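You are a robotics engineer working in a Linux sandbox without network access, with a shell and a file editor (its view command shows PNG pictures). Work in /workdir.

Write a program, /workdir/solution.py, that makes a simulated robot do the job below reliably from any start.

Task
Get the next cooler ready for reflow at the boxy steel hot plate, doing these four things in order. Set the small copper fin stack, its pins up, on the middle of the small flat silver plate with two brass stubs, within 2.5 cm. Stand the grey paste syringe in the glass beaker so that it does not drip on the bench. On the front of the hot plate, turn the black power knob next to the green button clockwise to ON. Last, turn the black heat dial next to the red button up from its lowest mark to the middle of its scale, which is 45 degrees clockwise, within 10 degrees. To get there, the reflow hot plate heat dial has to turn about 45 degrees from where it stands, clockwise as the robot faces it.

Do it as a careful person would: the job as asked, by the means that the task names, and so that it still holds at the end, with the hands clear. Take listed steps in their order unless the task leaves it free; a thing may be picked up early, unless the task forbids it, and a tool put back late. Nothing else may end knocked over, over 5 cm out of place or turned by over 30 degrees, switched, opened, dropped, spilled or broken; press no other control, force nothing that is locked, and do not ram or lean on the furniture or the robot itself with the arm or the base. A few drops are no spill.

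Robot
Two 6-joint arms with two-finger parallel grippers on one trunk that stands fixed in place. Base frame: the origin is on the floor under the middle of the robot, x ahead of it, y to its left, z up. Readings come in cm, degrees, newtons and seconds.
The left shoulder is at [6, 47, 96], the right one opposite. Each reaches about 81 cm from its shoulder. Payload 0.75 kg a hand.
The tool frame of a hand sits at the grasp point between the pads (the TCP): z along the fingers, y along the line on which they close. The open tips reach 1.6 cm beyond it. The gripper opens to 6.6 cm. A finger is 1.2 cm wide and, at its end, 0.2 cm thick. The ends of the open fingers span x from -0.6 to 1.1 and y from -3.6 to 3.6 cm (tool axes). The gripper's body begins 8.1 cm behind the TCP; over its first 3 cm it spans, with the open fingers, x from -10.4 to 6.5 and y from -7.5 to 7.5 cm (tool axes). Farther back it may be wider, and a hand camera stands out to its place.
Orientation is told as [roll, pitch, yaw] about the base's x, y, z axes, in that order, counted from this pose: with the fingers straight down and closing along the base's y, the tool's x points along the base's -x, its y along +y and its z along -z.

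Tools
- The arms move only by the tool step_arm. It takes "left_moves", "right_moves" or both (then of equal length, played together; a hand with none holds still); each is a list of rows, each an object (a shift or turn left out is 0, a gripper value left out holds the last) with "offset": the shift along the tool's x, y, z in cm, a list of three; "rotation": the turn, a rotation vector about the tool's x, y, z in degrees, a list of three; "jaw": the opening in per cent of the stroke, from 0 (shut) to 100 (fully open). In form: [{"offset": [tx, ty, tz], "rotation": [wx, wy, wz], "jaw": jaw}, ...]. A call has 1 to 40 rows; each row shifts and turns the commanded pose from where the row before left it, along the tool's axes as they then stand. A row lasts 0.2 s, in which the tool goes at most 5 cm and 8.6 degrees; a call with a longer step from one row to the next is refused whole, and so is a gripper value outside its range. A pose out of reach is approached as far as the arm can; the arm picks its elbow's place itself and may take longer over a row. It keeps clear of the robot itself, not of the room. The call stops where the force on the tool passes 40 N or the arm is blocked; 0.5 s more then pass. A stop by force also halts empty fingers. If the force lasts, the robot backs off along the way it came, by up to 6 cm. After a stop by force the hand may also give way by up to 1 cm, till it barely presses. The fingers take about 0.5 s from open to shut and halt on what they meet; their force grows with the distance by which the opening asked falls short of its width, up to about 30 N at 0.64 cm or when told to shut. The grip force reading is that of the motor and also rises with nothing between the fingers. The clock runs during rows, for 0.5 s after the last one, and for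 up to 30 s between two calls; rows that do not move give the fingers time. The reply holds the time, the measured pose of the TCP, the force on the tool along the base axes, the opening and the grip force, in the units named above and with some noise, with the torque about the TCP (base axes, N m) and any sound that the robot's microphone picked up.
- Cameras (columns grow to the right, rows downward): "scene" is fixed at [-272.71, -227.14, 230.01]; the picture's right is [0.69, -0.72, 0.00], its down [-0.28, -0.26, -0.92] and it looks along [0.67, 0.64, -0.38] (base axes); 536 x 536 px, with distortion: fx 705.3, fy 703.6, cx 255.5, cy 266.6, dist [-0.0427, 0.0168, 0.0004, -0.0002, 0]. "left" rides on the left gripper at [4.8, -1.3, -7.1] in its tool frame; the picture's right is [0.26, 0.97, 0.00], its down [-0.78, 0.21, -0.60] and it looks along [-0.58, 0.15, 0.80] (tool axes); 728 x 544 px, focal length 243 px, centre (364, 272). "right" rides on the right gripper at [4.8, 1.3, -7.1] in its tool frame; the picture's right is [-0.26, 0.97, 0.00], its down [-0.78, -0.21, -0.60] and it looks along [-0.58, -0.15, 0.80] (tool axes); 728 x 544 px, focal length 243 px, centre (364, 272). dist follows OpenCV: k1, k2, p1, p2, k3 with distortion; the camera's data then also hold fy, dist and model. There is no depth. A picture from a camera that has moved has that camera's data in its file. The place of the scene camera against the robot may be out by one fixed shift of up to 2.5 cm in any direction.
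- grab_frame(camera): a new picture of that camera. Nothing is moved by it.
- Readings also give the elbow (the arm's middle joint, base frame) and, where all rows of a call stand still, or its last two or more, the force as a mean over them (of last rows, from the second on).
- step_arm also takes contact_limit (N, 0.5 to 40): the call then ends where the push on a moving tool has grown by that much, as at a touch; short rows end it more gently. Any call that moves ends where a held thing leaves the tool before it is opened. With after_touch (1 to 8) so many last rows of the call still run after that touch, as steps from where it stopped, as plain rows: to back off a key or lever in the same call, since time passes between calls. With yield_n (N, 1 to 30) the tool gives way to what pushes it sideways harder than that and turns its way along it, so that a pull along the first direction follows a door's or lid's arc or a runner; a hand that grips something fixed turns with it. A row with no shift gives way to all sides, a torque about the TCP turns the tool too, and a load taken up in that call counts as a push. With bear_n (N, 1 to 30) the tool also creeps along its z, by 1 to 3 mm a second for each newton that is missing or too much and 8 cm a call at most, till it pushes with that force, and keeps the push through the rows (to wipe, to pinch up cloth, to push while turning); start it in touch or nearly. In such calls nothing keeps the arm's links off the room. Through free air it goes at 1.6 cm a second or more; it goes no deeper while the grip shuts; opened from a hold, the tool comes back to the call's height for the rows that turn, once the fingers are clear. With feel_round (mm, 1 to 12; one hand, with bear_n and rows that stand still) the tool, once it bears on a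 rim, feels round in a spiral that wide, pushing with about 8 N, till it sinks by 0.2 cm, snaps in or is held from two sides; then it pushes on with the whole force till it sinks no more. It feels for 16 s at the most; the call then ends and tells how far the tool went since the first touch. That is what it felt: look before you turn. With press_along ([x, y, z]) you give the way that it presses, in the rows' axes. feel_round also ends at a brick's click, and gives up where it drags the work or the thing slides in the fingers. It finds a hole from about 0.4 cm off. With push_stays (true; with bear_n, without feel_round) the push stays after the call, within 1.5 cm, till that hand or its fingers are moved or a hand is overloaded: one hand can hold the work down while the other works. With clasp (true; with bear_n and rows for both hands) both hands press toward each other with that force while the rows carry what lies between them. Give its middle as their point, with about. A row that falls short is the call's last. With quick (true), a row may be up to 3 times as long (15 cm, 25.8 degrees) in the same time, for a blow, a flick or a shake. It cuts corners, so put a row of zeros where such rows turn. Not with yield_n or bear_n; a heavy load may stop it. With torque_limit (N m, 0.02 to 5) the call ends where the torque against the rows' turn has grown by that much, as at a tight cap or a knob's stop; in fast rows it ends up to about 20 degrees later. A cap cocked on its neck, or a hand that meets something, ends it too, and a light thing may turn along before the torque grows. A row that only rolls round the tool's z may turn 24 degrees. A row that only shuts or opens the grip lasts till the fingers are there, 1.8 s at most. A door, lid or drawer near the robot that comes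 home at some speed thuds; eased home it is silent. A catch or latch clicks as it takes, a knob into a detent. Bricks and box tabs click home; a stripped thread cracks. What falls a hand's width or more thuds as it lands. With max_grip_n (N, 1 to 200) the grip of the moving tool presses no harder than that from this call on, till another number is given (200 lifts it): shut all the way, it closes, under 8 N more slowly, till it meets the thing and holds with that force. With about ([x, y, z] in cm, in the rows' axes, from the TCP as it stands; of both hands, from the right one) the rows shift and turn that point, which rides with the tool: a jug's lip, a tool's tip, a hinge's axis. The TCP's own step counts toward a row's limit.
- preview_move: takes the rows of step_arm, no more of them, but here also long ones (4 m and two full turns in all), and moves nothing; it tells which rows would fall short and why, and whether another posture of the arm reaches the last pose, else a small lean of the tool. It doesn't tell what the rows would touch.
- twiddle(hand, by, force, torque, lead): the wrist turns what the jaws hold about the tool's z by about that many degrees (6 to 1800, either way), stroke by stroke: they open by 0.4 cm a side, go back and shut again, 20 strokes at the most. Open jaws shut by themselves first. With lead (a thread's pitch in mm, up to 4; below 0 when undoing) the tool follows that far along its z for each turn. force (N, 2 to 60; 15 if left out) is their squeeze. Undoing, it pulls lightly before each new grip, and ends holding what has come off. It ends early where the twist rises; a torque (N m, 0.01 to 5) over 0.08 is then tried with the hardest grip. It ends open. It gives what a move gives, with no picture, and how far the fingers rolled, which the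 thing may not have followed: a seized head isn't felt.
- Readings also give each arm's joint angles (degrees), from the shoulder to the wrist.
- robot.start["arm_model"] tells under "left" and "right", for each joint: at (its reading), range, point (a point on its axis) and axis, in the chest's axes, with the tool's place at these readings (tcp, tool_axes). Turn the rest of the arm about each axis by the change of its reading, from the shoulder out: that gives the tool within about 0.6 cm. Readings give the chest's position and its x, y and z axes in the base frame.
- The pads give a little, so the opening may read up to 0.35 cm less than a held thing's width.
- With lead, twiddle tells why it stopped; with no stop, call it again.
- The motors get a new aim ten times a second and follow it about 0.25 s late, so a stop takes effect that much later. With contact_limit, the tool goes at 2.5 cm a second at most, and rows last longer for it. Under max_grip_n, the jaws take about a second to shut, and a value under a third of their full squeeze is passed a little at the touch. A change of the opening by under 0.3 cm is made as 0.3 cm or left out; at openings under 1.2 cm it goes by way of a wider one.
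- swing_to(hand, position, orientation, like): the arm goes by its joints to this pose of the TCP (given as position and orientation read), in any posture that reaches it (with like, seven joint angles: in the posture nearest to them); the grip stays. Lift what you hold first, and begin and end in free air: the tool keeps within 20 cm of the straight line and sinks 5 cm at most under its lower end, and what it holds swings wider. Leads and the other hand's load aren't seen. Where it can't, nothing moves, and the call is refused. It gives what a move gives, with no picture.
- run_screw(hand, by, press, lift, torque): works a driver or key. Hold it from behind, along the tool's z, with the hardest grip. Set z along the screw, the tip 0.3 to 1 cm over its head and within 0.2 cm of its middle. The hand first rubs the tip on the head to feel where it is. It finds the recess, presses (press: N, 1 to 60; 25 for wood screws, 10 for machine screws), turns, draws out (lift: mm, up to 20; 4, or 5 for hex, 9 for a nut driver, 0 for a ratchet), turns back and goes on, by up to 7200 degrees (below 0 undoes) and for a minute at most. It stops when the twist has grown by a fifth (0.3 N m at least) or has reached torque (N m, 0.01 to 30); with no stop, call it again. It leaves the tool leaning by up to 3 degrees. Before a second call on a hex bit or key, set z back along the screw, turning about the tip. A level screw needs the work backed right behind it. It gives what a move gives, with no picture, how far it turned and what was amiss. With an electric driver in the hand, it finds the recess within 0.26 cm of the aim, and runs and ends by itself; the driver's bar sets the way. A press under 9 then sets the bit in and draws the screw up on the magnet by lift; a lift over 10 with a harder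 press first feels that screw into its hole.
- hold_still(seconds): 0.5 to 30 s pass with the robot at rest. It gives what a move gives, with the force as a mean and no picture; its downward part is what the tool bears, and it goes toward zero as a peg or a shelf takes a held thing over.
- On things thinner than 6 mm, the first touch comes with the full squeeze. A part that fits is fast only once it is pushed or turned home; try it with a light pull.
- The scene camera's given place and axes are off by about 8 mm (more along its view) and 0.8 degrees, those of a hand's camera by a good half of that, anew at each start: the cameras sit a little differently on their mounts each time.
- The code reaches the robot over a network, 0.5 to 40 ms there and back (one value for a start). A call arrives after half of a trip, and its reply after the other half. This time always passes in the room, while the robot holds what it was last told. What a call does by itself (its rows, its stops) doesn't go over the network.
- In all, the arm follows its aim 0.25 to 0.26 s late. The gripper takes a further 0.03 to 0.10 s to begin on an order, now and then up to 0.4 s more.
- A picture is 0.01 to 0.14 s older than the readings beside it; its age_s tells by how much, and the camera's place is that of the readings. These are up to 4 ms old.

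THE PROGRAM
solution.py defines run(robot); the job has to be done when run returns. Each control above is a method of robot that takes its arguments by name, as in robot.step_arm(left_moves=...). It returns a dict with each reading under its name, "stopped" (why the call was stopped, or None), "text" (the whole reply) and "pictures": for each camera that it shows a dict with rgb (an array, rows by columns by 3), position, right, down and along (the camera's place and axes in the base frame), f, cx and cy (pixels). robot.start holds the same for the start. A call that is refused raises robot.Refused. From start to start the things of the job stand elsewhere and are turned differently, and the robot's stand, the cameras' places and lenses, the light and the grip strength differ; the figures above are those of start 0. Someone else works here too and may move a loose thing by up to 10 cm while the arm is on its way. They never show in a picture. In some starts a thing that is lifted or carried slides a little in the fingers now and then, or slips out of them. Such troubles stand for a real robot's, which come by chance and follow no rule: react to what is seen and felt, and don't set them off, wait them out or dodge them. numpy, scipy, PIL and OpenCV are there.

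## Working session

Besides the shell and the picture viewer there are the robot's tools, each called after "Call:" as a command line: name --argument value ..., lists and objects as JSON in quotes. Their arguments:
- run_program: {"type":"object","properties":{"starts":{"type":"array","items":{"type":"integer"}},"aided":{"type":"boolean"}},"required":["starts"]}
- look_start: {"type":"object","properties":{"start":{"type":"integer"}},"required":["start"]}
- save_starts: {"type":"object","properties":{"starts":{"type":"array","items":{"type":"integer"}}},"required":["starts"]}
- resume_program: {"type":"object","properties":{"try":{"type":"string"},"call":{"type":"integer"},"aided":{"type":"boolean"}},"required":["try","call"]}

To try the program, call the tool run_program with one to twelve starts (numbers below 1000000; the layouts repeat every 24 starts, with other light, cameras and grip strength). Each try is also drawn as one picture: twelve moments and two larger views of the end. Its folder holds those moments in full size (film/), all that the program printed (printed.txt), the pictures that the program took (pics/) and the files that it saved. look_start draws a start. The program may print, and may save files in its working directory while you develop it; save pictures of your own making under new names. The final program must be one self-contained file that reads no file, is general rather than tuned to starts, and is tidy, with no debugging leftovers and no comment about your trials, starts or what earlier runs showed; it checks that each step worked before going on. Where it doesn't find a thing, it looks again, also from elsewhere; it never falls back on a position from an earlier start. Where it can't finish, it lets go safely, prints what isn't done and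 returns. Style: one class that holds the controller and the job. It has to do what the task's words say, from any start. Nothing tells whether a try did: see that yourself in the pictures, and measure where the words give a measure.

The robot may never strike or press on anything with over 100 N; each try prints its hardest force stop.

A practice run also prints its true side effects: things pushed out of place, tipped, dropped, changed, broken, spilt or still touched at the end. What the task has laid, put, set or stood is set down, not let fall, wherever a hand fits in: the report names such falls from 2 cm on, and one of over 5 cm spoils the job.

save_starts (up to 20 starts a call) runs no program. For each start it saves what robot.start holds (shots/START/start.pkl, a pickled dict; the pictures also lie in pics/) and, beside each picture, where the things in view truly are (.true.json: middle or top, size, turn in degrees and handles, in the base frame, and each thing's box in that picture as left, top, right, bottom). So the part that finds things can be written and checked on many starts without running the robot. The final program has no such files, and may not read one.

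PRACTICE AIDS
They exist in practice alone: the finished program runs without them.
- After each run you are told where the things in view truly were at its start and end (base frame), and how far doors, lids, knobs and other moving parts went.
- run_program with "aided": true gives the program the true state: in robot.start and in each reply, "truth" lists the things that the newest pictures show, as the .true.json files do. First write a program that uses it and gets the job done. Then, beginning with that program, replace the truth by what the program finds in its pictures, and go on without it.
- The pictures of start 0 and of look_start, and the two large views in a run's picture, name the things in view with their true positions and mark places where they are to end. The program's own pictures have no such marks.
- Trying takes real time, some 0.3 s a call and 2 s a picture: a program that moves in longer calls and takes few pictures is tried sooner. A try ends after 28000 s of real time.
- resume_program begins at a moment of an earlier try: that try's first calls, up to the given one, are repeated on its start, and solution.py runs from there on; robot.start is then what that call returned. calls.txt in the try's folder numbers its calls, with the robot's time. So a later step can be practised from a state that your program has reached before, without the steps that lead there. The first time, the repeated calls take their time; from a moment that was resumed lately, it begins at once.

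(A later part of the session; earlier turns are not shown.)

```bash
cd /workdir && ls && wc -l src/*.py && cat src/a_head.py src/b_model.py
```

```text
__pycache__
ana.py
dev.py
devjob.py
fing.py
fit1.py
fit2.py
kin.py
lay.py
lg.sh
meas.py
mont.py
off.py
pics
runs
sfm.py
sheet.py
shots
solution.py
src
start0
sub.py
summ.py
tmp
  115 src/a_head.py
  175 src/b_model.py
  221 src/c_calib.py
  107 src/d_find.py
  263 src/e_move.py
  239 src/f_stack.py
   88 src/g_syringe.py
   99 src/h_knob.py
 1307 total
"""Gets a cooler ready for reflow with two arms and their hand cameras.

Lengths are in cm, angles in degrees, poses are 4 x 4 matrices. The job is planned in the bench
frame: its origin lies on the bench under the middle of the hot plate's front panel, x runs into
the panel, y to the left and z up.
"""
from itertools import product
from types import SimpleNamespace

import cv2
import numpy as np
from scipy import fft
from scipy.optimize import least_squares
from scipy.spatial.transform import Rotation

X, Y, Z = range(3)
inv = np.linalg.inv
norm = np.linalg.norm


def shift(x=0.0, y=0.0, z=0.0):
    pose = np.tile(np.eye(4), np.broadcast(x, y, z).shape + (1, 1))
    pose[..., X, 3], pose[..., Y, 3], pose[..., Z, 3] = x, y, z
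    return pose


def turn(axis, degrees):
    angle = np.radians(degrees)
    i, j = (axis + 1) % 3, (axis + 2) % 3
    pose = np.tile(np.eye(4), np.shape(angle) + (1, 1))
    pose[..., i, i] = pose[..., j, j] = np.cos(angle)
    pose[..., j, i], pose[..., i, j] = np.sin(angle), -np.sin(angle)
    return pose


def screw(vector):
    """The pose for a shift and a rotation vector."""
    pose = shift(*vector[:3])
    pose[:3, :3] = Rotation.from_rotvec(vector[3:], degrees=True).as_matrix()
    return pose


def unscrew(pose):
    return np.r_[pose[:3, 3], Rotation.from_matrix(pose[:3, :3]).as_rotvec(degrees=True)]


def lying(x, y, yaw, z=0.0):
    return shift(x, y, z) @ turn(Z, yaw)


def carry(pose, points):
    return np.asarray(points) @ np.swapaxes(pose[..., :3, :3], -1, -2) + pose[..., None, :3, 3]


def grid(*axes):
    return np.array(list(product(*axes)), float)


def disc(axis, level, size, centre=(0.0, 0.0), count=20):
    angle = np.linspace(0, 2 * np.pi, count, endpoint=False)
    return np.insert(size * np.c_[np.cos(angle), np.sin(angle)] + centre, axis, level, axis=1)


def arc(y, x):
    return np.degrees(np.arctan2(y, x))


def wrap(angle, period=360.0):
    return (angle + period / 2) % period - period / 2


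# The arms.
SIDE = {"left": 1, "right": -1}
OTHER = {"left": "right", "right": "left"}
SHOULDER = {hand: np.array([6.0, 47.0 * side, 96.0]) for hand, side in SIDE.items()}
UPPER_ARM, ELBOW_SET, FOREARM, HAND = 30.0, 5.96, 30.0, 19.97
JOINT_LOW = np.array([-120.0, -95.0, 31.0, -165.0, 14.0, -165.0])
JOINT_HIGH = np.array([120.0, 66.0, 165.0, 165.0, 120.0, 165.0])
DOWN = turn(Y, 180.0)
STROKE, TIP = 6.6, 1.6

# The shoulder gives so many degrees per N cm, and sags so many per cm of the arm's radius. To rise or to sink,
# its command has to lead by a fixed part and by a part that grows with the radius.
SHOULDER_GIVE, SAG = 0.0037, 0.022
SHOULDER_LEAD, LEAD_PER_CM = np.array([-0.2, 0.35]), np.array([-0.045, -0.013])

# How far the six joint readings and the shift and turn of a hand camera's mount may be out.
ARM_DOUBT = np.array([1.2, 1.2, 1.5, 3.0, 2.5, 3.0, 0.45, 0.45, 0.45, 0.3, 0.3, 0.3])


def links(hand, joints):
    """The frames of elbow, wrist and tool in the base frame."""
    q, sign = np.moveaxis(joints, -1, 0), -SIDE[hand]
    elbow = shift(*SHOULDER[hand]) @ turn(Z, sign * q[0]) @ turn(Y, q[1]) @ shift(ELBOW_SET, 0, UPPER_ARM)
    wrist = elbow @ turn(Y, q[2]) @ shift(z=FOREARM) @ turn(Z, sign * q[3])
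    return elbow, wrist, wrist @ turn(Y, q[4]) @ turn(Z, sign * q[5]) @ shift(z=HAND)


def radius(hand, joints):
    return norm((links(hand, joints)[2][:3, 3] - SHOULDER[hand])[:2])


def joints_for(hand, pose):
    """The joint angles for a tool pose in the base frame; past its reach the arm is straight."""
    x, y, z = np.moveaxis(pose[..., :3, 3] - HAND * pose[..., :3, Z] - SHOULDER[hand], -1, 0)
    upper, crook = np.hypot(UPPER_ARM, ELBOW_SET), arc(ELBOW_SET, UPPER_ARM)
    cosine = (x * x + y * y + z * z - upper ** 2 - FOREARM ** 2) / (2 * upper * FOREARM)
    bend = np.arccos(np.clip(cosine, -1, 1))
    lean = arc(np.hypot(x, y), z) - arc(FOREARM * np.sin(bend), upper + FOREARM * np.cos(bend)) - crook
    elbow, sign = np.degrees(bend) + crook, -SIDE[hand]
    rest = turn(Y, -lean - elbow) @ turn(Z, -arc(y, x)) @ pose
    return np.stack([sign * arc(y, x), lean, elbow, sign * arc(rest[..., 1, 2], rest[..., 0, 2]),
                     np.degrees(np.arccos(np.clip(rest[..., 2, 2], -1, 1))),
                     sign * arc(rest[..., 2, 1], -rest[..., 2, 0])], axis=-1)


def part(points, channel="grey", inside=1, grain=0.1):
    """A convex piece of an outline, true to within its grain; inside it is lighter (1), darker (-1) or either (0)."""
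    return SimpleNamespace(points=np.vstack(points), channel=channel, inside=inside, grain=grain)


# The hot plate.
GREEN, RED = np.array([-0.75, 2.23, 4.8]), np.array([-0.75, -3.4, 4.8])
BUTTON_WIDTH = 2.3
KNOBS = {"power knob": np.array([0.0, 9.8, 4.67]), "heat dial": np.array([0.0, -10.8, 5.85])}
HOT_PLATE = [
    part([grid([0.0], [-1.8, 8.78], [8.14, 10.81])], inside=-1, grain=0.0),
    part([grid([0.09], [-14.3, 14.3], [1.5, 11.62])], grain=0.0),
    part([grid([2.14], [-13.0, 13.05], [14.87]), grid([26.0], [-13.0, 13.05], [15.08])], inside=0, grain=0.0),
]
KNOB = [
    part([disc(X, 0.0, 1.84, count=32), disc(X, -0.8, 1.65, count=32)], inside=-1, grain=0.04),
    part([grid([-0.8, -2.3], [-0.4, 0.4], [-1.56, 1.56])], inside=-1, grain=0.04),
    part([grid([-2.6], [-0.14, 0.14], [0.33, 1.53])], grain=0.04),
]


def block(half_length, half_width, bottom, top, middle=0.0):
    return grid([middle - half_length, middle + half_length], [-half_width, half_width], [bottom, top])


def shell(xs, ys, zs):
    """Points about 1.6 cm apart on the faces of a box."""
    points = grid(*(np.linspace(low, high, int((high - low) / 1.8) + 2) for low, high in (xs, ys, zs)))
    return points[((points == points.min(axis=0)) | (points == points.max(axis=0))).any(axis=1)]


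def patch(x0, x1, y0, y1):
    return grid(np.arange(x0, x1 + 0.01, 0.1), np.arange(y0, y1 + 0.01, 0.1))


def surround(x0, x1, half_width, gap):
    """The inside of a rectangle, followed by a strip beyond each of its sides."""
    w = half_width
    return [patch(x0, x1, -w, w), patch(x0, x1, w + gap, w + gap + 0.7), patch(x0, x1, -w - gap - 0.7, -w - gap),
            patch(x1 + gap, x1 + gap + 0.7, -w, w), patch(x0 - gap - 0.7, x0 - gap, -w, w)]


# The loose things: their outlines, and the patches at some level by which they are first spotted.
STACK, PLATE, SYRINGE, BEAKER = "fin stack", "cold plate", "syringe", "beaker"
STACK_HEIGHT, PLATE_HEIGHT, BARREL, RIM, RIM_HEIGHT = 2.3, 1.4, 0.9, 3.5, 9.45
THINGS = {
    STACK: SimpleNamespace(
        parts=[part([block(4.0, 3.0, 0.0, 0.3)], "copper"), part([block(3.5, 2.5, 0.3, STACK_HEIGHT)], "copper")],
        level=1.0, patches=surround(-3.7, 3.7, 2.7, 0.8), period=180.0, proof=0.5,
        width=5.0, jaw=STROKE, skin=shell((-4.0, 4.0), (-3.0, 3.0), (0.0, STACK_HEIGHT))),
    PLATE: SimpleNamespace(
        parts=[part([block(5.0, 3.5, PLATE_HEIGHT, PLATE_HEIGHT)])],
        level=PLATE_HEIGHT, patches=surround(-4.7, 4.7, 3.2, 0.7), period=180.0, proof=0.62),
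    SYRINGE: SimpleNamespace(
        parts=[part([disc(X, -5.0, BARREL, (0, BARREL)), disc(X, 3.0, BARREL, (0, BARREL)), disc(X, 3.8, 0.25, (0, BARREL))]),
               part([block(0.15, 1.5, 0.0, 1.8, -5.15)]),
               part([disc(X, 3.8, 0.2, (0, BARREL)), disc(X, 5.3, 0.2, (0, BARREL))])],
        level=1.0, patches=surround(-5.0, 3.4, 0.5, 0.8)[:3] + [patch(4.0, 5.3, 0.7, 1.3), patch(-6.8, -6.0, -1, 1)],
        period=360.0, proof=0.62, width=2 * BARREL, jaw=3.6,
        skin=np.vstack([disc(X, x, size, (0, BARREL), 8) for x, size in
                        zip((-5.3, -5.0, -3.4, -1.8, -0.2, 1.4, 3.0, 5.3), (1.5, *[BARREL] * 6, 0.2))])),
    BEAKER: SimpleNamespace(
        parts=[part([disc(Z, RIM_HEIGHT, RIM + 0.12, count=32)], "lines")],
        level=RIM_HEIGHT, patches=[disc(Z, 0, size, count=200)[:, :2] for size in (RIM, RIM - 0.7, RIM + 0.7)],
        period=0.01, proof=0.48),
}
BULK = {STACK: (4.0, 3.0, STACK_HEIGHT / 2), PLATE: (5.5, 3.5, PLATE_HEIGHT / 2), SYRINGE: (5.3, 1.2, BARREL)}
CELL = 0.25
MAP_X, MAP_Y = np.arange(-36.0, 12.0, CELL), np.arange(-48.0, 48.0, CELL)
MAP = np.dstack(np.meshgrid(MAP_X, MAP_Y, [0.0], indexing="ij"))

# A finger, with y counted from its pad: its outline toward the camera, and its hull.
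FINGER_EDGE = np.array([[-1.79, 0.43, -2.95], [-0.18, 0.0, 1.58], [0.82, 0.03, 1.64], [1.19, 1.11, -0.45]])
FINGER = np.vstack([grid([-0.2, 0.85], [0.0, 0.2], [TIP]), grid([-1.1, 1.3], [0.2, 1.25], [-1.0]),
                    grid([-2.0, 1.9], [0.5, 2.1], [-3.5]), grid([-2.4, 2.9], [0.7, 2.5], [-5.2])])
KNUCKLE = grid([-2.4, 2.9], [0.0, 2.6], [-4.6, -7.0])


def fingers(points, width):
    return [(points + [0, width / 2, 0]) * [1, side, 1] for side in (1, -1)]


def finger_distance(points, width):
    """About how far points in the tool frame lie from the fingers."""
    x, y, z = points[..., X], abs(points[..., Y]) - width / 2, points[..., Z]
    sections = FINGER.reshape(-1, 4, 3)[::-1]
    (x0, y0), (x1, y1) = ([np.interp(z, sections[:, 0, Z], sections[:, corner, axis]) for axis in (X, Y)] for corner in (0, 3))
    return np.max([x0 - x, x - x1, y0 - y, y - y1, z - TIP], axis=0)


TIPS = shift(0.33, 0.0, TIP)
FINGER_SKIN = np.vstack([FINGER[:12] + share * (FINGER[4:] - FINGER[:12]) for share in (0.0, 0.33, 0.67)]
                        + [FINGER[12:], grid([-1.8, 2.0], [0.0, 2.5], [-6.8])])
BODY = np.vstack([shell((-1.5, 1.5), (-7.5, 7.5), (-9.3, -7.6)), shell((-3.6, 3.2), (-3.5, 3.5), (-13.0, -8.5)),
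                  shell((-11.3, -6.3), (-2.3, 2.3), (-14.3, -9.3)), shell((4.0, 6.5), (-2.5, 2.5), (-9.5, -7.2))])


def box_distance(points, pose, half):
    beyond = abs(carry(inv(pose), points) - [0, 0, half[Z]]) - half
    return norm(np.maximum(beyond, 0), axis=-1) + np.minimum(beyond.max(axis=-1), 0)


def pointing(azimuth, tilt, roll=0.0):
    """The tool turned so that it points by tilt from straight down toward azimuth, its camera underneath."""
    return turn(Z, azimuth) @ turn(Y, -np.asarray(tilt)) @ DOWN @ turn(Z, roll)


RUN_UP = 6.0
SYRINGE_END, FLANGE_HEIGHT, RELEASE_JAW = 5.3, 10.7, 4.0


def stack_grasps():
    """Grasps across the fins in the stack's frame, and what each costs for being slanted or off the middle."""
    flip, tilt, along = grid((0, 180), (-12, 0, 12, 24, 34, 44), (0.0, -1.0, -2.0)).T
    tips = shift(along, 0.0, 0.7 + 0.5 * abs(np.sin(np.radians(tilt))))
    return SimpleNamespace(poses=turn(Z, flip) @ tips @ pointing(0.0, tilt) @ inv(TIPS), costs=((tilt / 40) ** 2 + along ** 2) / 2)


def syringe_grasps():
    """Grasps across the barrel, best just below the flange. Each is a hold that leans about the barrel's axis."""
    flip, slant, spare, lean = grid((1, -1), np.arange(-20, 41, 10), (0.0, 1.2, 3.2, 5.2), SYRINGE_LEANS).T
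    along = np.minimum(-4.15 + spare + 1.6 * np.tan(np.radians(np.maximum(slant + 19, 0))), 2.2)
    holds = shift(along) @ pointing(90 + 90 * flip, -flip * slant) @ inv(TIPS)
    leaning = turn(X, lean) @ holds
    tips = carry(leaning, np.vstack(fingers(FINGER, THINGS[SYRINGE].jaw)))
    depths = shift(z=(tips[..., Z].min(axis=1) + BARREL) / -leaning[:, Z, Z])
    return SimpleNamespace(poses=shift(z=BARREL) @ leaning @ depths, holds=holds @ depths, near_flange=spare < 2.0,
                           costs=(slant / 40) ** 2 + (lean / 16) ** 2 + np.minimum(spare, 1.0))


SYRINGE_LEANS = (0, -12, 12, -22, 22, -30, 30)
GRASPS = {STACK: stack_grasps(), SYRINGE: syringe_grasps()}
KNOB_JAW = 4.0


def knob_holds():
    """Holds on the pointer's half of a knob's blade in the blade's frame, and what each costs for being skewed or steep."""
    skew, tilt, roll = grid(np.arange(-30, 31, 7.5), (15, 20, 25, 30, 40, 50, 60, 70, 80), (0, 180)).T
    holds = shift(-1.8, 0.0, 0.8) @ pointing(skew, tilt, roll) @ inv(TIPS) @ shift(z=0.5 + 0.5 * np.cos(np.radians(tilt)))
    front = carry(holds, np.vstack(fingers(FINGER[:4], 0.6 * KNOB_JAW)))[..., X].max(axis=1)
    return shift(np.minimum(-1.3 - front, 0.0)) @ holds, (skew / 15) ** 2 + ((tilt - 65) / 35) ** 2


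KNOB_HOLDS, KNOB_HOLD_COSTS = knob_holds()


def blade(pivot, angle):
    """The frame of a knob's blade, z along its pointer, when it is turned by some angle from its lowest mark."""
    return shift(*pivot) @ turn(X, np.asarray(angle) - 45.0)


def sample(image, pixels):
    pixels = pixels.astype(np.float32)
    return cv2.remap(image, pixels[..., 0], pixels[..., 1], cv2.INTER_LINEAR)


def seek_edge(image, free, pixels, normals, reach, inside):
    """How far along each normal the best edge lies, and how strong it is (-1 where it is hidden)."""
    steps = np.arange(-reach - 1.5, reach + 1.6, 0.5)
    track = pixels[:, None] + steps[:, None] * normals[:, None]
    profile = sample(image, track)
    slope = profile[:, :-4] - profile[:, 4:]
    slope = slope * inside if inside else abs(slope)
    best = slope[:, 1:-1].argmax(axis=1) + 1
    before, peak, after = (slope[np.arange(len(best)), best + i] for i in (-1, 0, 1))
    seen = sample(free, track).min(axis=1) > 0.99
    offset = steps[best + 2] + 0.25 * np.clip((before - after) / np.minimum(before - 2 * peak + after, -1e-6), -1, 1)
    return offset, np.where(seen, np.maximum(peak, 0.0) * (peak >= np.maximum(before, after)), -1.0)


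def soften(errors):
    """Residuals whose squares make a Cauchy loss."""
    return np.sign(errors) * np.sqrt(np.log1p(errors ** 2))
```

```bash
cd /workdir && cat src/c_calib.py src/d_find.py
```

```text
class Trouble(Exception):
    """A step of the job cannot be finished."""


class Slip(Exception):
    """What a hand carried has left its fingers."""


class Job:
    def __init__(self, robot):
        self.robot = robot
        self.reading = dict(robot.start)
        self.views = []
        self.optics = {hand: robot.start["pictures"][hand] for hand in SIDE}
        self.mount = {hand: inv(self.read_pose(hand)) @ self.read_camera(self.optics[hand]) for hand in SIDE}
        self.hands = []
        self.errors = {hand: np.zeros(12) for hand in SIDE}
        self.finger_marks = {}
        self.stand = np.zeros(4)
        self.strain = {hand: np.zeros(6) for hand in SIDE}
        self.held = {hand: None for hand in SIDE}
        self.places = {}
        self.pivots = dict(KNOBS)
        self.flange = None
        self.slack = 4.0

    # Readings

    def read_pose(self, hand):
        roll, pitch, yaw = self.reading[f"{hand}_orientation"]
        return shift(*self.reading[f"{hand}_position"]) @ turn(Z, yaw) @ turn(Y, pitch) @ turn(X, roll) @ DOWN

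    @staticmethod
    def read_camera(picture):
        pose = shift(*picture["position"])
        pose[:3, :3] = np.column_stack([picture["right"], picture["down"], picture["along"]])
        return pose

    def joints(self, hand):
        return joints_for(hand, self.read_pose(hand))

    def width(self, hand):
        return self.reading[f"{hand}_grip_width"]

    @property
    def bench(self):
        x, y, z, yaw = self.stand
        return lying(x, y, yaw, z)

    def tool(self, hand, joints=None):
        """Where the tool truly is in the bench frame at these joint readings, or at the present ones."""
        joints = self.joints(hand) if joints is None else joints
        return inv(self.bench) @ links(hand, joints + self.errors[hand][:6])[2]

    def aim_for(self, hand, pose):
        """The joint readings at which the tool truly has this pose."""
        return joints_for(hand, self.bench @ pose) - self.errors[hand][:6]

    def lens(self, hand):
        return self.mount[hand] @ screw(self.errors[hand][6:])

    def camera(self, view):
        return self.tool(view.hand, view.joints) @ self.lens(view.hand)

    def project(self, hand, camera, points):
        """The pixels at which a hand's camera sees points; its pose is given in their frame."""
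        local, optics = carry(inv(camera), points), self.optics[hand]
        return local[..., :2] / np.maximum(local[..., 2:], 0.3) * optics["f"] + [optics["cx"] - 0.5, optics["cy"] - 0.5]

    # Pictures and calibration

    def snap(self, hand):
        picture = self.robot.grab_frame(camera=hand)["pictures"][hand]
        colour = cv2.GaussianBlur(np.asarray(picture["rgb"], np.float32), (0, 0), 0.7)
        view = SimpleNamespace(hand=hand, joints=self.joints(hand), colour=colour, grey=np.log(colour.mean(axis=2) + 25.0),
                               free=self.free_pixels(hand), marks=np.zeros((0, 6)))
        tint = np.median((colour / (colour.mean(axis=2, keepdims=True) + 1.0))[::4, ::4][view.free[::4, ::4] > 0], axis=0)
        red, green, blue = np.moveaxis(colour / tint, 2, 0)
        view.copper = np.clip(np.minimum(red - (green + blue) / 2, 3 * (red - green) - 1.5 * np.maximum(green - blue, 0)) / (red + 30.0), 0.0, 0.25) * 2
        view.lines = np.minimum(cv2.morphologyEx(view.grey, cv2.MORPH_BLACKHAT, np.ones((9, 9), np.uint8)), 0.35)
        self.views.append(view)
        return view

    def free_pixels(self, hand):
        """The mask of the pixels that the fingers and their load leave free."""
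        hidden = np.zeros(np.shape(self.optics[hand]["rgb"])[:2], np.uint8)
        load = [] if self.held[hand] is None else [self.held[hand]]
        for points in fingers(FINGER, self.width(hand)) + fingers(KNUCKLE, self.width(hand)) + load:
            cv2.fillConvexPoly(hidden, cv2.convexHull(self.project(hand, self.lens(hand), points).astype(np.int32)), 1)
        return 1.0 - cv2.dilate(hidden, np.ones((9, 9), np.uint8)).astype(np.float32)

    def find_buttons(self, view):
        """The pixels of the green and the red button and the bench origin that they imply, or None."""
        red, green, blue = np.moveaxis(view.colour, 2, 0)
        camera, optics = self.bench @ self.camera(view), self.optics[view.hand]
        blobs = []
        for tinted in (green - np.maximum(red, blue) > 0.2 * (green + 25), red - np.maximum(green, blue) > 0.5 * (red + 25)):
            _, _, stats, centres = cv2.connectedComponentsWithStats(tinted.astype(np.uint8))
            blobs.append([(centre, area) for centre, (_, _, w, h, area) in zip(centres[1:], stats[1:])
                          if area > 25 and area > 0.55 * w * h and max(w, h) < 2.2 * min(w, h)])
        best, least = None, 1.0
        for pair in product(*blobs):
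            pixels, areas = (np.array(values) for values in zip(*pair))
            rays = np.c_[(pixels - [optics["cx"], optics["cy"]]) / optics["f"], np.ones(2)] @ camera[:3, :3].T
            depths = np.linalg.lstsq((rays * [[1], [-1]]).T, GREEN - RED, rcond=None)[0]
            depth = depths.mean()
            if not 10 < depth < 80:
                continue
            sizes = np.sqrt(areas * 4 / np.pi / norm(rays, axis=1)) * depth / optics["f"] / BUTTON_WIDTH
            misfit = norm(depths[0] * rays[0] - depths[1] * rays[1] - GREEN + RED) / 1.5 + abs(np.log(sizes / 0.85)).max()
            if misfit < least:
                best, least = (pixels, camera[:3, 3] + depth * rays[0] - GREEN), misfit
        return best

    def mark_fingers(self, hand):
        """Fits the camera's place on the hand to the outline of the open fingers."""
        views = [view for view in self.views if view.hand == hand]
        image = np.clip(np.max([view.grey for view in views], axis=0), np.log(60), np.log(150))
        shares = np.linspace(0.12, 0.88, 8)[:, None]
        points, normals = [], []
        for corners in fingers(FINGER_EDGE, self.width(hand)):
            pixels = self.project(hand, self.mount[hand], corners)
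            for i in range(3):
                normal = (pixels[i + 1] - pixels[i])[::-1] * [-1, 1]
                points += list(corners[i] + shares * (corners[i + 1] - corners[i]))
                normals += [normal / norm(normal) * np.sign(normal @ (pixels[i] - pixels.mean(axis=0)))] * len(shares)
        points, normals = np.array(points), np.array(normals)
        tries = grid(*[np.arange(-1.5, 1.6, 0.2)] * 3)
        pixels = self.project(hand, self.mount[hand] @ shift(*tries.T), points)
        contrast = np.clip(sample(image, pixels + 4 * normals) - sample(image, pixels - 4 * normals), -0.4, 0.4)
        self.errors[hand][6:9] = tries[np.argmax(contrast.sum(axis=1) - 0.1 * (tries ** 2).sum(axis=1))]
        for reach in (10, 6, 4, 3):
            pixels = self.project(hand, self.lens(hand), points)
            offset, strength = seek_edge(image, np.ones_like(image), pixels, normals, reach, -1)
            self.finger_marks[hand] = np.c_[points, normals, (pixels * normals).sum(axis=1) + offset][strength > 0.06]
            self.adjust(reach / 3)
        for view in views:
            view.free = self.free_pixels(hand)

    def trace(self, view, parts, pose, reach):
        """Seeks the outline of a thing in a view.

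        Gives for each outline point a mark (the point in the thing's frame, the edge's normal
        in the picture and its level along that normal), how far off the edge lay, and its strength.
        """
        camera = inv(pose) @ self.camera(view)
        shapes = [(piece, self.project(view.hand, camera, piece.points).astype(np.float32)) for piece in parts
                  if carry(inv(camera), piece.points)[:, Z].min() > 1.0]
        found = [np.zeros((0, 8))]
        for piece, pixels in shapes:
            ring = cv2.convexHull(pixels, returnPoints=False).ravel()
            starts, ends = pixels[ring], pixels[np.roll(ring, -1)]
            lengths = norm(ends - starts, axis=1)
            run = np.r_[0, np.cumsum(lengths)]
            count = int(np.clip(run[-1] / 4, 8, 70))
            marks = (np.arange(count) + 0.5) * run[-1] / count
            edge = np.searchsorted(run, marks) - 1
            share = ((marks - run[edge]) / lengths[edge])[:, None]
            points = piece.points[ring[edge]] * (1 - share) + piece.points[np.roll(ring, -1)[edge]] * share
            normals = (ends - starts)[edge, ::-1] * [1, -1] / lengths[edge, None]
            spots = self.project(view.hand, camera, points)
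            zoom = np.maximum(piece.grain * self.optics[view.hand]["f"] / carry(inv(camera), points)[:, Z:], 1.0)
            offset, strength = seek_edge(getattr(view, piece.channel), view.free, spots, normals * zoom, reach, piece.inside)
            outer = np.ones(count, bool)
            for other, corners in shapes:
                if other is not piece and other.inside == piece.inside:
                    hull = cv2.convexHull(corners)
                    outer &= [cv2.pointPolygonTest(hull, tuple(spot), True) < -1.0 for spot in spots]
            marks = np.c_[points, normals / zoom, (spots * normals / zoom).sum(axis=1) + offset, offset, strength]
            found.append(marks[outer])
        return np.vstack(found)

    def adjust(self, scale):
        """Fits the joint offsets, the camera mounts and the bench frame to all marks."""
        groups = []
        for hand in SIDE:
            views = [view for view in self.views if view.hand == hand]
            if views:
                groups.append((hand, np.array([view.joints for view in views]),
                               np.repeat(np.arange(len(views)), [len(view.marks) for view in views]),
                               np.vstack([view.marks for view in views])))
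        before = self.stand.copy()

        def misses(hand, cameras, marks):
            pixels = self.project(hand, cameras, marks[:, None, :3])[:, 0]
            return (pixels * marks[:, 3:5]).sum(axis=1) - marks[:, 5]

        def residuals(values):
            self.errors, self.stand = {"left": values[:12], "right": values[12:24]}, values[24:]
            errors = []
            for hand, joints, owners, marks in groups:
                errors.append(misses(hand, (self.tool(hand, joints) @ self.lens(hand))[owners], marks))
                if hand in self.finger_marks:
                    errors.append(misses(hand, self.lens(hand), self.finger_marks[hand]))
            return np.r_[soften(np.concatenate(errors) / scale), values[:24] / np.tile(ARM_DOUBT, 2),
                         (values[24:27] - before[:3]) / 30.0, values[27] / 5.0]

        residuals(least_squares(residuals, np.r_[self.errors["left"], self.errors["right"], self.stand],
                                method="lm", x_scale=1.0, ftol=1e-4, max_nfev=600).x)

    def align(self, views, reaches):
        """Refines the calibration with the edges of the hot plate in these views."""
        for reach in reaches:
            for view in views:
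                marks = self.trace(view, HOT_PLATE, np.eye(4), reach)
                view.marks = marks[marks[:, 7] > 0.06, :6]
            self.adjust(max(reach / 4, 0.6))

    def calibrate(self):
        sightings = [(view, self.find_buttons(view)) for view in self.views]
        sightings = [(view, found) for view, found in sightings if found]
        self.stand[:3] = np.median([found[1] for _, found in sightings], axis=0)
        for hand in self.hands:
            self.mark_fingers(hand)
        for view, (pixels, _) in sightings:
            view.marks = np.tile(np.c_[np.repeat([GREEN, RED], 2, axis=0), np.tile(np.eye(2), (2, 1)), pixels.ravel()], (4, 1))
        for scale in (20.0, 5.0, 2.0):
            self.adjust(scale)
        self.align(self.views, (10, 7, 5, 3, 2))

    # Finding the loose things

    def overhead(self, views, channel, level):
        """A map of one channel at a level above the bench, against its background; unseen cells are NaN."""
        layers = []
        for view in views:
            pixels = self.project(view.hand, self.camera(view), MAP + [0, 0, level])
            layer = np.where(sample(view.free, pixels) > 0.99, sample(getattr(view, channel), pixels), np.nan)
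            if np.isfinite(layer).any():
                layers.append(layer - np.nanmedian(layer))
        layers = np.sort(layers + [np.full(MAP.shape[:2], np.nan)], axis=0)
        counts = np.isfinite(layers).sum(axis=0)[None]
        return np.mean([np.take_along_axis(layers, rank, 0)[0] for rank in (np.maximum(counts - 1, 0) // 2, counts // 2)], axis=0)

    def spot(self, name, views, height, within):
        """The likeliest few places (x, y, yaw) of a thing, within some distance of its last place."""
        thing = THINGS[name]
        chart = self.overhead(views, thing.parts[0].channel, thing.level + height)
        spectrum = fft.rfft2(np.clip(np.nan_to_num(chart), -0.1, 0.45).astype(np.float32))
        yaws, scores = np.arange(0.0, thing.period, 10.0), []
        for yaw in yaws:
            means = []
            for points in thing.patches:
                kernel = np.zeros(chart.shape, np.float32)
                np.add.at(kernel, tuple(np.rint(-turn(Z, yaw)[:2, :2] @ points.T / CELL).astype(int)), 1 / len(points))
                means.append(fft.irfft2(spectrum * fft.rfft2(kernel)))
            scores.append(means[0] - (np.max(means[1:], axis=0) + np.mean(means[1:], axis=0)) / 2)
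        scores = np.array(scores)
        scores[:, (MAP[..., X] > -1.0) & (abs(MAP[..., Y]) < 16.0) | (MAP[..., X] < -30.0) | (abs(MAP[..., Y]) > 40.0)] = -1.0
        if name in self.places:
            scores[:, norm(MAP[..., :2] - self.places[name][:2], axis=-1) > within] = -1.0
        places = []
        for _ in range(5):
            k, i, j = np.unravel_index(scores.argmax(), scores.shape)
            places.append(np.array([MAP_X[i], MAP_Y[j], yaws[k]]))
            near = np.hypot(MAP[..., X] - MAP_X[i], MAP[..., Y] - MAP_Y[j]) < 3.0
            scores[(abs(wrap(yaws - yaws[k], thing.period)) < 55)[:, None, None] & near] = -1.0
        return places

    def fit(self, parts, views, pose_of, values, doubt, reaches=(9, 6, 4, 2)):
        """Fits the values that pose a thing to its edges; also gives the share of its outline that was met."""
        cameras = [self.camera(view) for view in views]
        for reach in reaches:
            marks = [self.trace(view, parts, pose_of(values), reach) for view in views]
            strong = [found[found[:, 7] > 0.04] for found in marks]

            def misses(trial):
                return np.concatenate([(self.project(view.hand, camera, carry(pose_of(trial), found[:, :3])) * found[:, 3:5]).sum(axis=1)
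                                       - found[:, 5] for camera, view, found in zip(cameras, views, strong)])

            values = least_squares(lambda trial, start=values: np.r_[soften(misses(trial) / max(reach / 3, 1.0)),
                                                                     (trial - start) / doubt],
                                   values, method="lm", x_scale=1.0, ftol=1e-3).x
        seen = sum((found[:, 7] >= 0).sum() for found in marks)
        return values, (abs(misses(values)) < 1.5).sum() / max(seen, 0.75 * max(map(len, marks)), 20)

    def level(self, name, place):
        """The height of what a thing rests on at some place."""
        if name != STACK or PLATE not in self.places:
            return 0.0
        x, y, _ = carry(inv(lying(*self.places[PLATE])), [[*place[:2], 0.0]])[0]
        return PLATE_HEIGHT if abs(x) < 5.0 and abs(y) < 3.5 else 0.0

    def find(self, name, views, within):
        """The place (x, y, yaw, z) of a thing in these views, or None. In doubt, it is where it was."""
        tries = [(place, 0.0) for level in ((0.0, PLATE_HEIGHT) if name == STACK else (0.0,))
                 for place in self.spot(name, views, level, within) if self.level(name, place) == level]
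        if name in self.places:
            tries.append((self.places[name][:3], 0.15))
        fits = []
        for start, favour in tries:
            level = self.level(name, start)
            place, share = self.fit(THINGS[name].parts, views, lambda values: lying(*values, level), start, [1.0, 1.0, 10.0])
            fits.append((share + favour * (share > THINGS[name].proof), np.r_[place, level]))
        self.last_fits = fits
        share, place = max(fits, key=lambda result: result[0])
        return place if share > THINGS[name].proof else None

    def find_flange(self, views):
        """Where the syringe's white flange stands over the beaker's rim in all these views, or None."""
        azimuth, aside = grid(np.arange(0, 360, 10), np.arange(1.0, 3.3, 0.4)).T
        spots = lying(*self.places[BEAKER][:2], azimuth) @ shift(aside, 0.0, FLANGE_HEIGHT)
        contrasts = []
        for view in views:
            middle, round_it = (self.project(view.hand, self.camera(view), carry(spots, disc(Z, 0.0, size))) for size in (0.55, 2.2))
            contrast = np.quantile(sample(view.grey, middle), 0.25, axis=1) - np.median(sample(view.grey, round_it), axis=1)
            contrasts.append(np.where(sample(view.free, middle).min(axis=1) > 0.99, contrast, np.nan))
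        contrast = np.nan_to_num(np.min(contrasts, axis=0))
        self.last_contrast = contrast.max()
        return spots[contrast.argmax(), :3, 3] if contrast.max() > 0.25 else None

    def find_pointer(self, name, view):
        """The angle of a knob in a view, or None. Also corrects the place of its pivot."""
        def pose_of(values):
            return blade(KNOBS[name] + [0.0, *values[:2]], values[2])

        values, _ = self.fit(KNOB[:1], [view], pose_of, np.zeros(3), [0.5, 0.5, 1.0], (8, 5, 3))
        tries = values + grid((-0.12, 0.0, 0.12), (-0.12, 0.0, 0.12), np.arange(-9, 100, 3))
        lines = carry(np.array([pose_of(trial) for trial in tries]), grid([-2.6], (-0.33, 0.0, 0.33), np.linspace(0.45, 1.4, 6)))
        left, middle, right = sample(view.grey, self.project(view.hand, self.camera(view), lines)).reshape(-1, 3, 6).transpose(1, 0, 2)
        contrast = np.quantile(middle - np.maximum(left, right), 0.3, axis=1)
        values, share = self.fit(KNOB, [view], pose_of, tries[contrast.argmax()], [0.3, 0.3, 6.0], (3, 2, 2))
        self.last_pointer = contrast.max(), share, values
        if contrast.max() < 0.5 or share < 0.5 or norm(values[:2]) > 0.9:
            return None
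        self.pivots[name] = pose_of(values)[:3, 3]
        return values[2]
```

```bash
cd /workdir && cat src/e_move.py
```

```text
    # Clearance

    def distance(self, points, ignore=()):
        """How far points in the bench frame are from the nearest obstacle."""
        boxes = [(shift(13.5), (13.5, 15.0, 6.4)), (shift(14.1), (12.0, 13.0, 7.5)), (shift(17.0, 4.0, 34.0), (9.0, 12.0, 10.0)),
                 (shift(22.0, 60.0), (16.0, 24.0, 20.0)), (inv(self.bench) @ shift(-11.0), (30.0, 70.0, 46.5)),
                 (shift(-0.5, -0.6, 3.5), (0.5, 4.1, 1.3))]
        boxes += [(shift(*(pivot + [-1.35, 0, -1.7])), (1.35, 1.7, 1.7)) for name, pivot in KNOBS.items() if name not in ignore]
        boxes += [(lying(*self.places[name]), half) for name, half in BULK.items() if name in self.places and name not in ignore]
        gaps = [box_distance(points, pose, np.array(half)) for pose, half in boxes]
        if "bench" not in ignore:
            gaps.append(points[..., Z] - (0.0 if BEAKER in self.places else RIM_HEIGHT))
        if BEAKER in self.places and BEAKER not in ignore:
            aside = norm(points[..., :2] - self.places[BEAKER][:2], axis=-1) - RIM
            above = points[..., Z] - RIM_HEIGHT
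            gaps.append(np.hypot(np.maximum(aside, 0), np.maximum(above, 0)) + np.minimum(np.maximum(aside, above), 0) - 0.5)
        if self.flange is not None and BEAKER not in ignore:
            gaps.append(norm((points - self.flange) * [1.0, 1.0, 1.6], axis=-1) - 1.7)
        return np.min(gaps, axis=0) - self.slack

    def clearance(self, hand, joints, width=STROKE, load=None, ignore=()):
        """The least gap of arm, hand and load at each set of joint readings, less what their place is in doubt."""
        elbow, wrist, tool = (inv(self.bench) @ frame for frame in links(hand, joints + self.errors[hand][:6]))
        skin = np.vstack(fingers(FINGER_SKIN, width) + [BODY] + ([] if load is None else [load]))
        gaps = self.distance(carry(tool, skin), ignore) - np.clip(-0.1 * skin[:, Z], 0.0, 0.8)
        arm = np.concatenate([carry(wrist, grid([0], [0], np.arange(-30, 1, 3))), carry(tool, grid([0], [0], [-17, -14]))], axis=-2)
        return np.minimum(gaps.min(axis=-1), self.distance(arm, ignore).min(axis=-1) - 5.0)

    def rate(self, hand, poses, width=STROKE, load=None, ignore=(), wanted=1.5):
        """A cost for each pose that grows near the joints' limits and near obstacles, and is infinite beyond."""
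        joints = self.aim_for(hand, poses)
        room = np.minimum(joints - JOINT_LOW, JOINT_HIGH - joints).min(axis=-1)
        cost = np.full(room.shape, np.inf)
        reached = np.flatnonzero(room > 0)
        for start in range(0, len(reached), 400):
            some = reached[start:start + 400]
            gap = self.clearance(hand, joints[some], width, load, ignore)
            cost[some] = np.where(gap > 0, 3 * np.maximum(1 - gap / wanted, 0) ** 2 + 3 * np.maximum(1 - room[some] / 20, 0) ** 2, np.inf)
        return cost

    # Moving

    def step(self, hand, rows):
        self.reading.update(self.robot.step_arm(**{f"{hand}_moves": rows}))
        stopped = self.reading["stopped"]
        if self.held[hand] is not None and (self.width(hand) < BARREL or "left the tool" in str(stopped)):
            raise Slip
        return not stopped

    def wind(self, hand):
        """How far the shoulder's command is ahead of its reading, by the torque that shows in the force."""
        wrist = links(hand, self.joints(hand))[1][:3, 3] - SHOULDER[hand]
        axis = np.cross([0.0, 0.0, 1.0], wrist) / norm(wrist[:2])
        return -SHOULDER_GIVE * np.cross(wrist, self.reading[f"{hand}_ft_force"]) @ axis - SAG * radius(hand, self.joints(hand))

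    def drive(self, hand, path, pace, press=0.0):
        """Takes the arm through a list of joint readings, bearing down with some force; False if it was stopped.

        Friction holds the shoulder until its command leads by enough, so that lead is added to the rows.
        """
        def leads(joints):
            return SHOULDER_LEAD + (LEAD_PER_CM + SHOULDER_GIVE * press) * radius(hand, joints)

        start, shoulder = self.joints(hand), np.eye(6)[1]
        lead = min(self.wind(hand), leads(start)[1]) if press else np.clip(self.wind(hand), *leads(start))
        aims = [start + lead * shoulder]
        for change, joints in zip(np.diff([start, *path], axis=0)[:, 1], path):
            up, down = leads(joints)
            lead = np.clip(lead + 4.0 * change * (down - up), up, down)
            probe = links(hand, np.linspace(aims[-1], joints + lead * shoulder, 9))[2]
            hops = np.array([unscrew(hop) for hop in inv(probe[:-1]) @ probe[1:]])
            count = int(8 * max(norm(hops[:, :3], axis=1).max(), norm(hops[:, 3:], axis=1).max() / 2.2) / pace) + 1
            aims += list(np.linspace(aims[-1], joints + lead * shoulder, count + 1)[1:])
        poses = links(hand, np.array(aims))[2]
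        rows = [{"offset": hop[:3].tolist(), "rotation": hop[3:].tolist()} for hop in map(unscrew, inv(poses[:-1]) @ poses[1:])]
        through = all(self.step(hand, rows[i:i + 40]) for i in range(0, len(rows), 40))
        self.strain[hand] = (self.strain[hand] + path[-1] - self.joints(hand)) * through
        return through

    def nudge(self, hand, pose):
        """One short move to a pose. Where the shoulder would hardly turn, the finer joints stand in for it."""
        goal = self.aim_for(hand, pose)
        change = goal[1] - self.joints(hand)[1]
        if abs(change) < 0.5:
            effect = np.array([unscrew(hop) for hop in inv(pose) @ self.tool(hand, goal + np.eye(6))]).T
            effect[3:] *= 0.05
            goal = goal + np.insert(np.linalg.lstsq(np.delete(effect, 1, axis=1), effect[:, 1] * change, rcond=None)[0], 1, -change)
        return self.drive(hand, [goal], 1.2)

    def miss(self, hand, pose):
        error = unscrew(inv(pose) @ self.tool(hand))
        return max(norm(error[:3]), norm(error[3:]) / 10)

    def settle(self, hand, pose, within=0.2, tries=5):
        """Corrects the tool's pose till it reads right; False if it does not get there."""
        for _ in range(tries):
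            if self.miss(hand, pose) < within or not self.nudge(hand, pose):
                break
        return self.miss(hand, pose) < within

    def relax(self, hand):
        """Takes back the part of the command that the tool could not follow."""
        hop = unscrew(inv(self.tool(hand, self.joints(hand) + self.strain[hand])) @ self.tool(hand))
        count = int(max(norm(hop[:3]), norm(hop[3:]) / 2) / 1.5) + 1
        self.step(hand, [{"offset": (hop[:3] / count).tolist(), "rotation": (hop[3:] / count).tolist()}] * count)
        self.strain[hand] = np.zeros(6)

    def slide(self, hand, pose, stride=1.2):
        """Moves the tool straight to a pose in corrected strides. If something holds it back, it gives up gently."""
        start = self.tool(hand)
        way = unscrew(inv(start) @ pose)
        count = int(max(norm(way[:3]), norm(way[3:]) / 5) / stride) + 1
        for index in range(1, count + 1):
            self.strain[hand] = np.zeros(6)
            waypoint = start @ screw(way * index / count)
            if not (self.nudge(hand, waypoint) and self.settle(hand, waypoint, 0.55, 2)):
                self.relax(hand)
                return False
        return True

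    def route(self, hand, goal, ignore=()):
        """The best way from here to some joint readings, over raised points if need be, and its least gap."""
        def raised(joints):
            pose = self.tool(hand, joints)
            options = [self.aim_for(hand, shift(z=rise) @ pose) for rise in (3.0, 8.0)]
            options += [joints - [0, lean, bend, 0, 0, 0] for lean, bend in ((7, -3), (15, -8), (28, -18))]
            return [[]] + [[option] for option in options if (option > JOINT_LOW - 3).all() and (option < JOINT_HIGH + 3).all()]

        start, load = self.joints(hand), self.held[hand]
        wanted = 3.0 if load is None else 1.8
        gaps = {}
        best = None
        for first, last in product(raised(start), raised(goal)):
            path = [start, *first, *last, goal]
            for a, b in zip(path, path[1:]):
                if (key := (a.tobytes(), b.tobytes())) not in gaps:
                    joints = np.linspace(a, b, int(abs(b - a).max() / 3) + 4)
                    places = self.tool(hand, joints)[:, :3, 3]
                    gaps[key] = self.clearance(hand, joints, self.width(hand), load, ignore), places
            gap, places = (np.concatenate(values) for values in zip(*(gaps[a.tobytes(), b.tobytes()] for a, b in zip(path, path[1:]))))
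            hops = np.r_[0, norm(np.diff(places, axis=0), axis=1)]
            needed = np.minimum(wanted, np.minimum(gap[0] + 0.3 * np.cumsum(hops), gap[-1] + 0.3 * (hops.sum() - np.cumsum(hops))))
            short = np.maximum(needed - gap, 0).max()
            cost = hops.sum() + 60 * short + 2 * len(path) + (0 if load is None else 2 * places[:, Z].max())
            if best is None or cost < best[0]:
                best = cost, path[1:], short
        return best[1:]

    def travel(self, hand, pose, ignore=()):
        """Takes the tool to a pose through free air, after sending the other arm out of the way."""
        self.park(OTHER[hand])
        self.go(hand, self.aim_for(hand, pose), ignore)

    def go(self, hand, goal, ignore=()):
        for _ in range(3):
            path, _ = self.route(hand, goal, ignore)
            if self.drive(hand, path, 3.2 if self.held[hand] is None else 1.6):
                return
        raise Trouble(f"the {hand} arm is blocked")

    def park(self, hand):
        home = joints_for(hand, shift(28.0, SHOULDER[hand][Y], 117.0) @ DOWN)
        if abs(self.joints(hand) - home).max() > 6:
            self.go(hand, home)

    def grip(self, hand, width):
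        self.step(hand, [{"jaw": 100.0 * min(width / STROKE, 1.0)}, {}])

    # Looking

    def glance(self, hand):
        self.step(hand, [{}])
        return self.snap(hand)

    def get_bearings(self):
        """Finds the hot plate, and calibrates both arms on it."""
        for hand in SIDE:
            self.drive(hand, [joints_for(hand, shift(28.0, SHOULDER[hand][Y], 117.0) @ DOWN)], 3.2)
        for azimuth, hand in product((20.0, -10.0, 50.0), SIDE):
            side = SIDE[hand]
            self.drive(hand, [joints_for(hand, shift(30.0, 24.0 * side, 116.0) @ pointing(-azimuth * side, 40.0))], 3.2)
            found = self.find_buttons(self.glance(hand))
            if found:
                self.stand[:3] = found[1]
                break
        else:
            raise Trouble("the hot plate is nowhere to be seen")
        azimuth, tilt, roll, away = grid(np.arange(-60, 61, 10), (22, 36, 50), (-30, 0, 30), (24, 30, 36)).T
        poses = shift(-2.0, 0.0, 3.0) @ pointing(azimuth, tilt, roll) @ shift(z=-away)
        for hand in (hand, OTHER[hand]):
            options = np.flatnonzero(self.rate(hand, poses) < 1.0)
            if len(options) < 15:
                continue
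            self.hands.append(hand)
            joints = self.aim_for(hand, poses[options])
            chosen = [norm(joints - joints.mean(axis=0), axis=1).argmin()]
            for _ in range(4):
                chosen.append(norm((joints[:, None] - joints[chosen]) * [2, 2, 1, 1, 1, 0.5], axis=2).min(axis=1).argmax())
            for index in chosen[:1] + sorted(chosen[1:], key=lambda index: joints[index, 5]):
                self.travel(hand, poses[options[index]])
                self.glance(hand)
        self.calibrate()
        self.slack = 0.0

    def vantage(self, points, away, hands, tilt, unlike):
        """A hand and a pose from which it sees some points from about that far, unlike some earlier views."""
        azimuth, tilts, aside, back = grid(np.arange(-105, 106, 15), (0, 15, 30, 45, 60), (-0.05, 0.2), away + np.array([0, 5, 11, 20])).T
        poses = shift(*points.mean(axis=0)) @ pointing(azimuth, tilts) @ shift(aside * back, 0.0, -back)
        options = []
        for hand in hands:
            cameras = poses @ self.lens(hand)
            cost = self.rate(hand, poses, self.width(hand), self.held[hand], wanted=4.0) + abs(tilts - tilt) / 25 + (back - away) / 6
            cost += 15 * (1 - sample(self.free_pixels(hand), self.project(hand, cameras, points)).mean(axis=1))
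            cost += abs(self.aim_for(hand, poses) - self.joints(hand)).max(axis=1) / 60
            for view in unlike:
                cost += 4 * np.exp(-norm(cameras[:, :3, 3] - self.camera(view)[:3, 3], axis=1) / 10)
            options.append((cost.min(), hand, poses[cost.argmin()]))
        cost, hand, pose = min(options, key=lambda option: option[0])
        if not np.isfinite(cost):
            raise Trouble("no camera can be brought to look there")
        return hand, pose

    def look(self, points, away, hands=None, tilt=10.0, unlike=()):
        hand, pose = self.vantage(points, away, hands or self.hands, tilt, unlike)
        self.travel(hand, pose)
        return self.observe(hand)

    def observe(self, hand):
        view = self.glance(hand)
        self.align([view], (5, 2))
        return view

    def survey(self, unlike=()):
        """Views of the whole bench in front of the hot plate."""
        views = []
        for y in (-20.0, 0.0, 20.0):
            views.append(self.look(grid(np.arange(-28, -1, 3), y + np.arange(-12, 13, 3), [1.0]), 27.0, unlike=[*unlike, *views]))
        return views

    def note(self, name, views, within=13.0):
        """Updates the place of a thing from some views; False if they do not show it near its last place."""
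        place = self.find(name, views, within)
        if place is None:
            return False
        if name in self.places:
            place[2] = self.places[name][2] + wrap(place[2] - self.places[name][2], THINGS[name].period)
        self.places[name] = place
        return True

    def search(self, name):
        """Finds a thing anew: near its last place first, then all over the bench, from ever other points."""
        views = []
        if name in self.places:
            x, y = self.places[name][:2]
            for away in (22.0, 26.0, 30.0):
                views.append(self.look(grid(x + np.arange(-9, 10, 3), y + np.arange(-9, 10, 3), [THINGS[name].level]), away, unlike=views))
                if len(views) > 1 and self.note(name, views, 16.0):
                    return
        for _ in range(2):
            views += self.survey(views)
            if self.note(name, views[-3:], np.inf) or self.note(name, views, np.inf):
                return
        raise Trouble(f"the {name} cannot be found")
```

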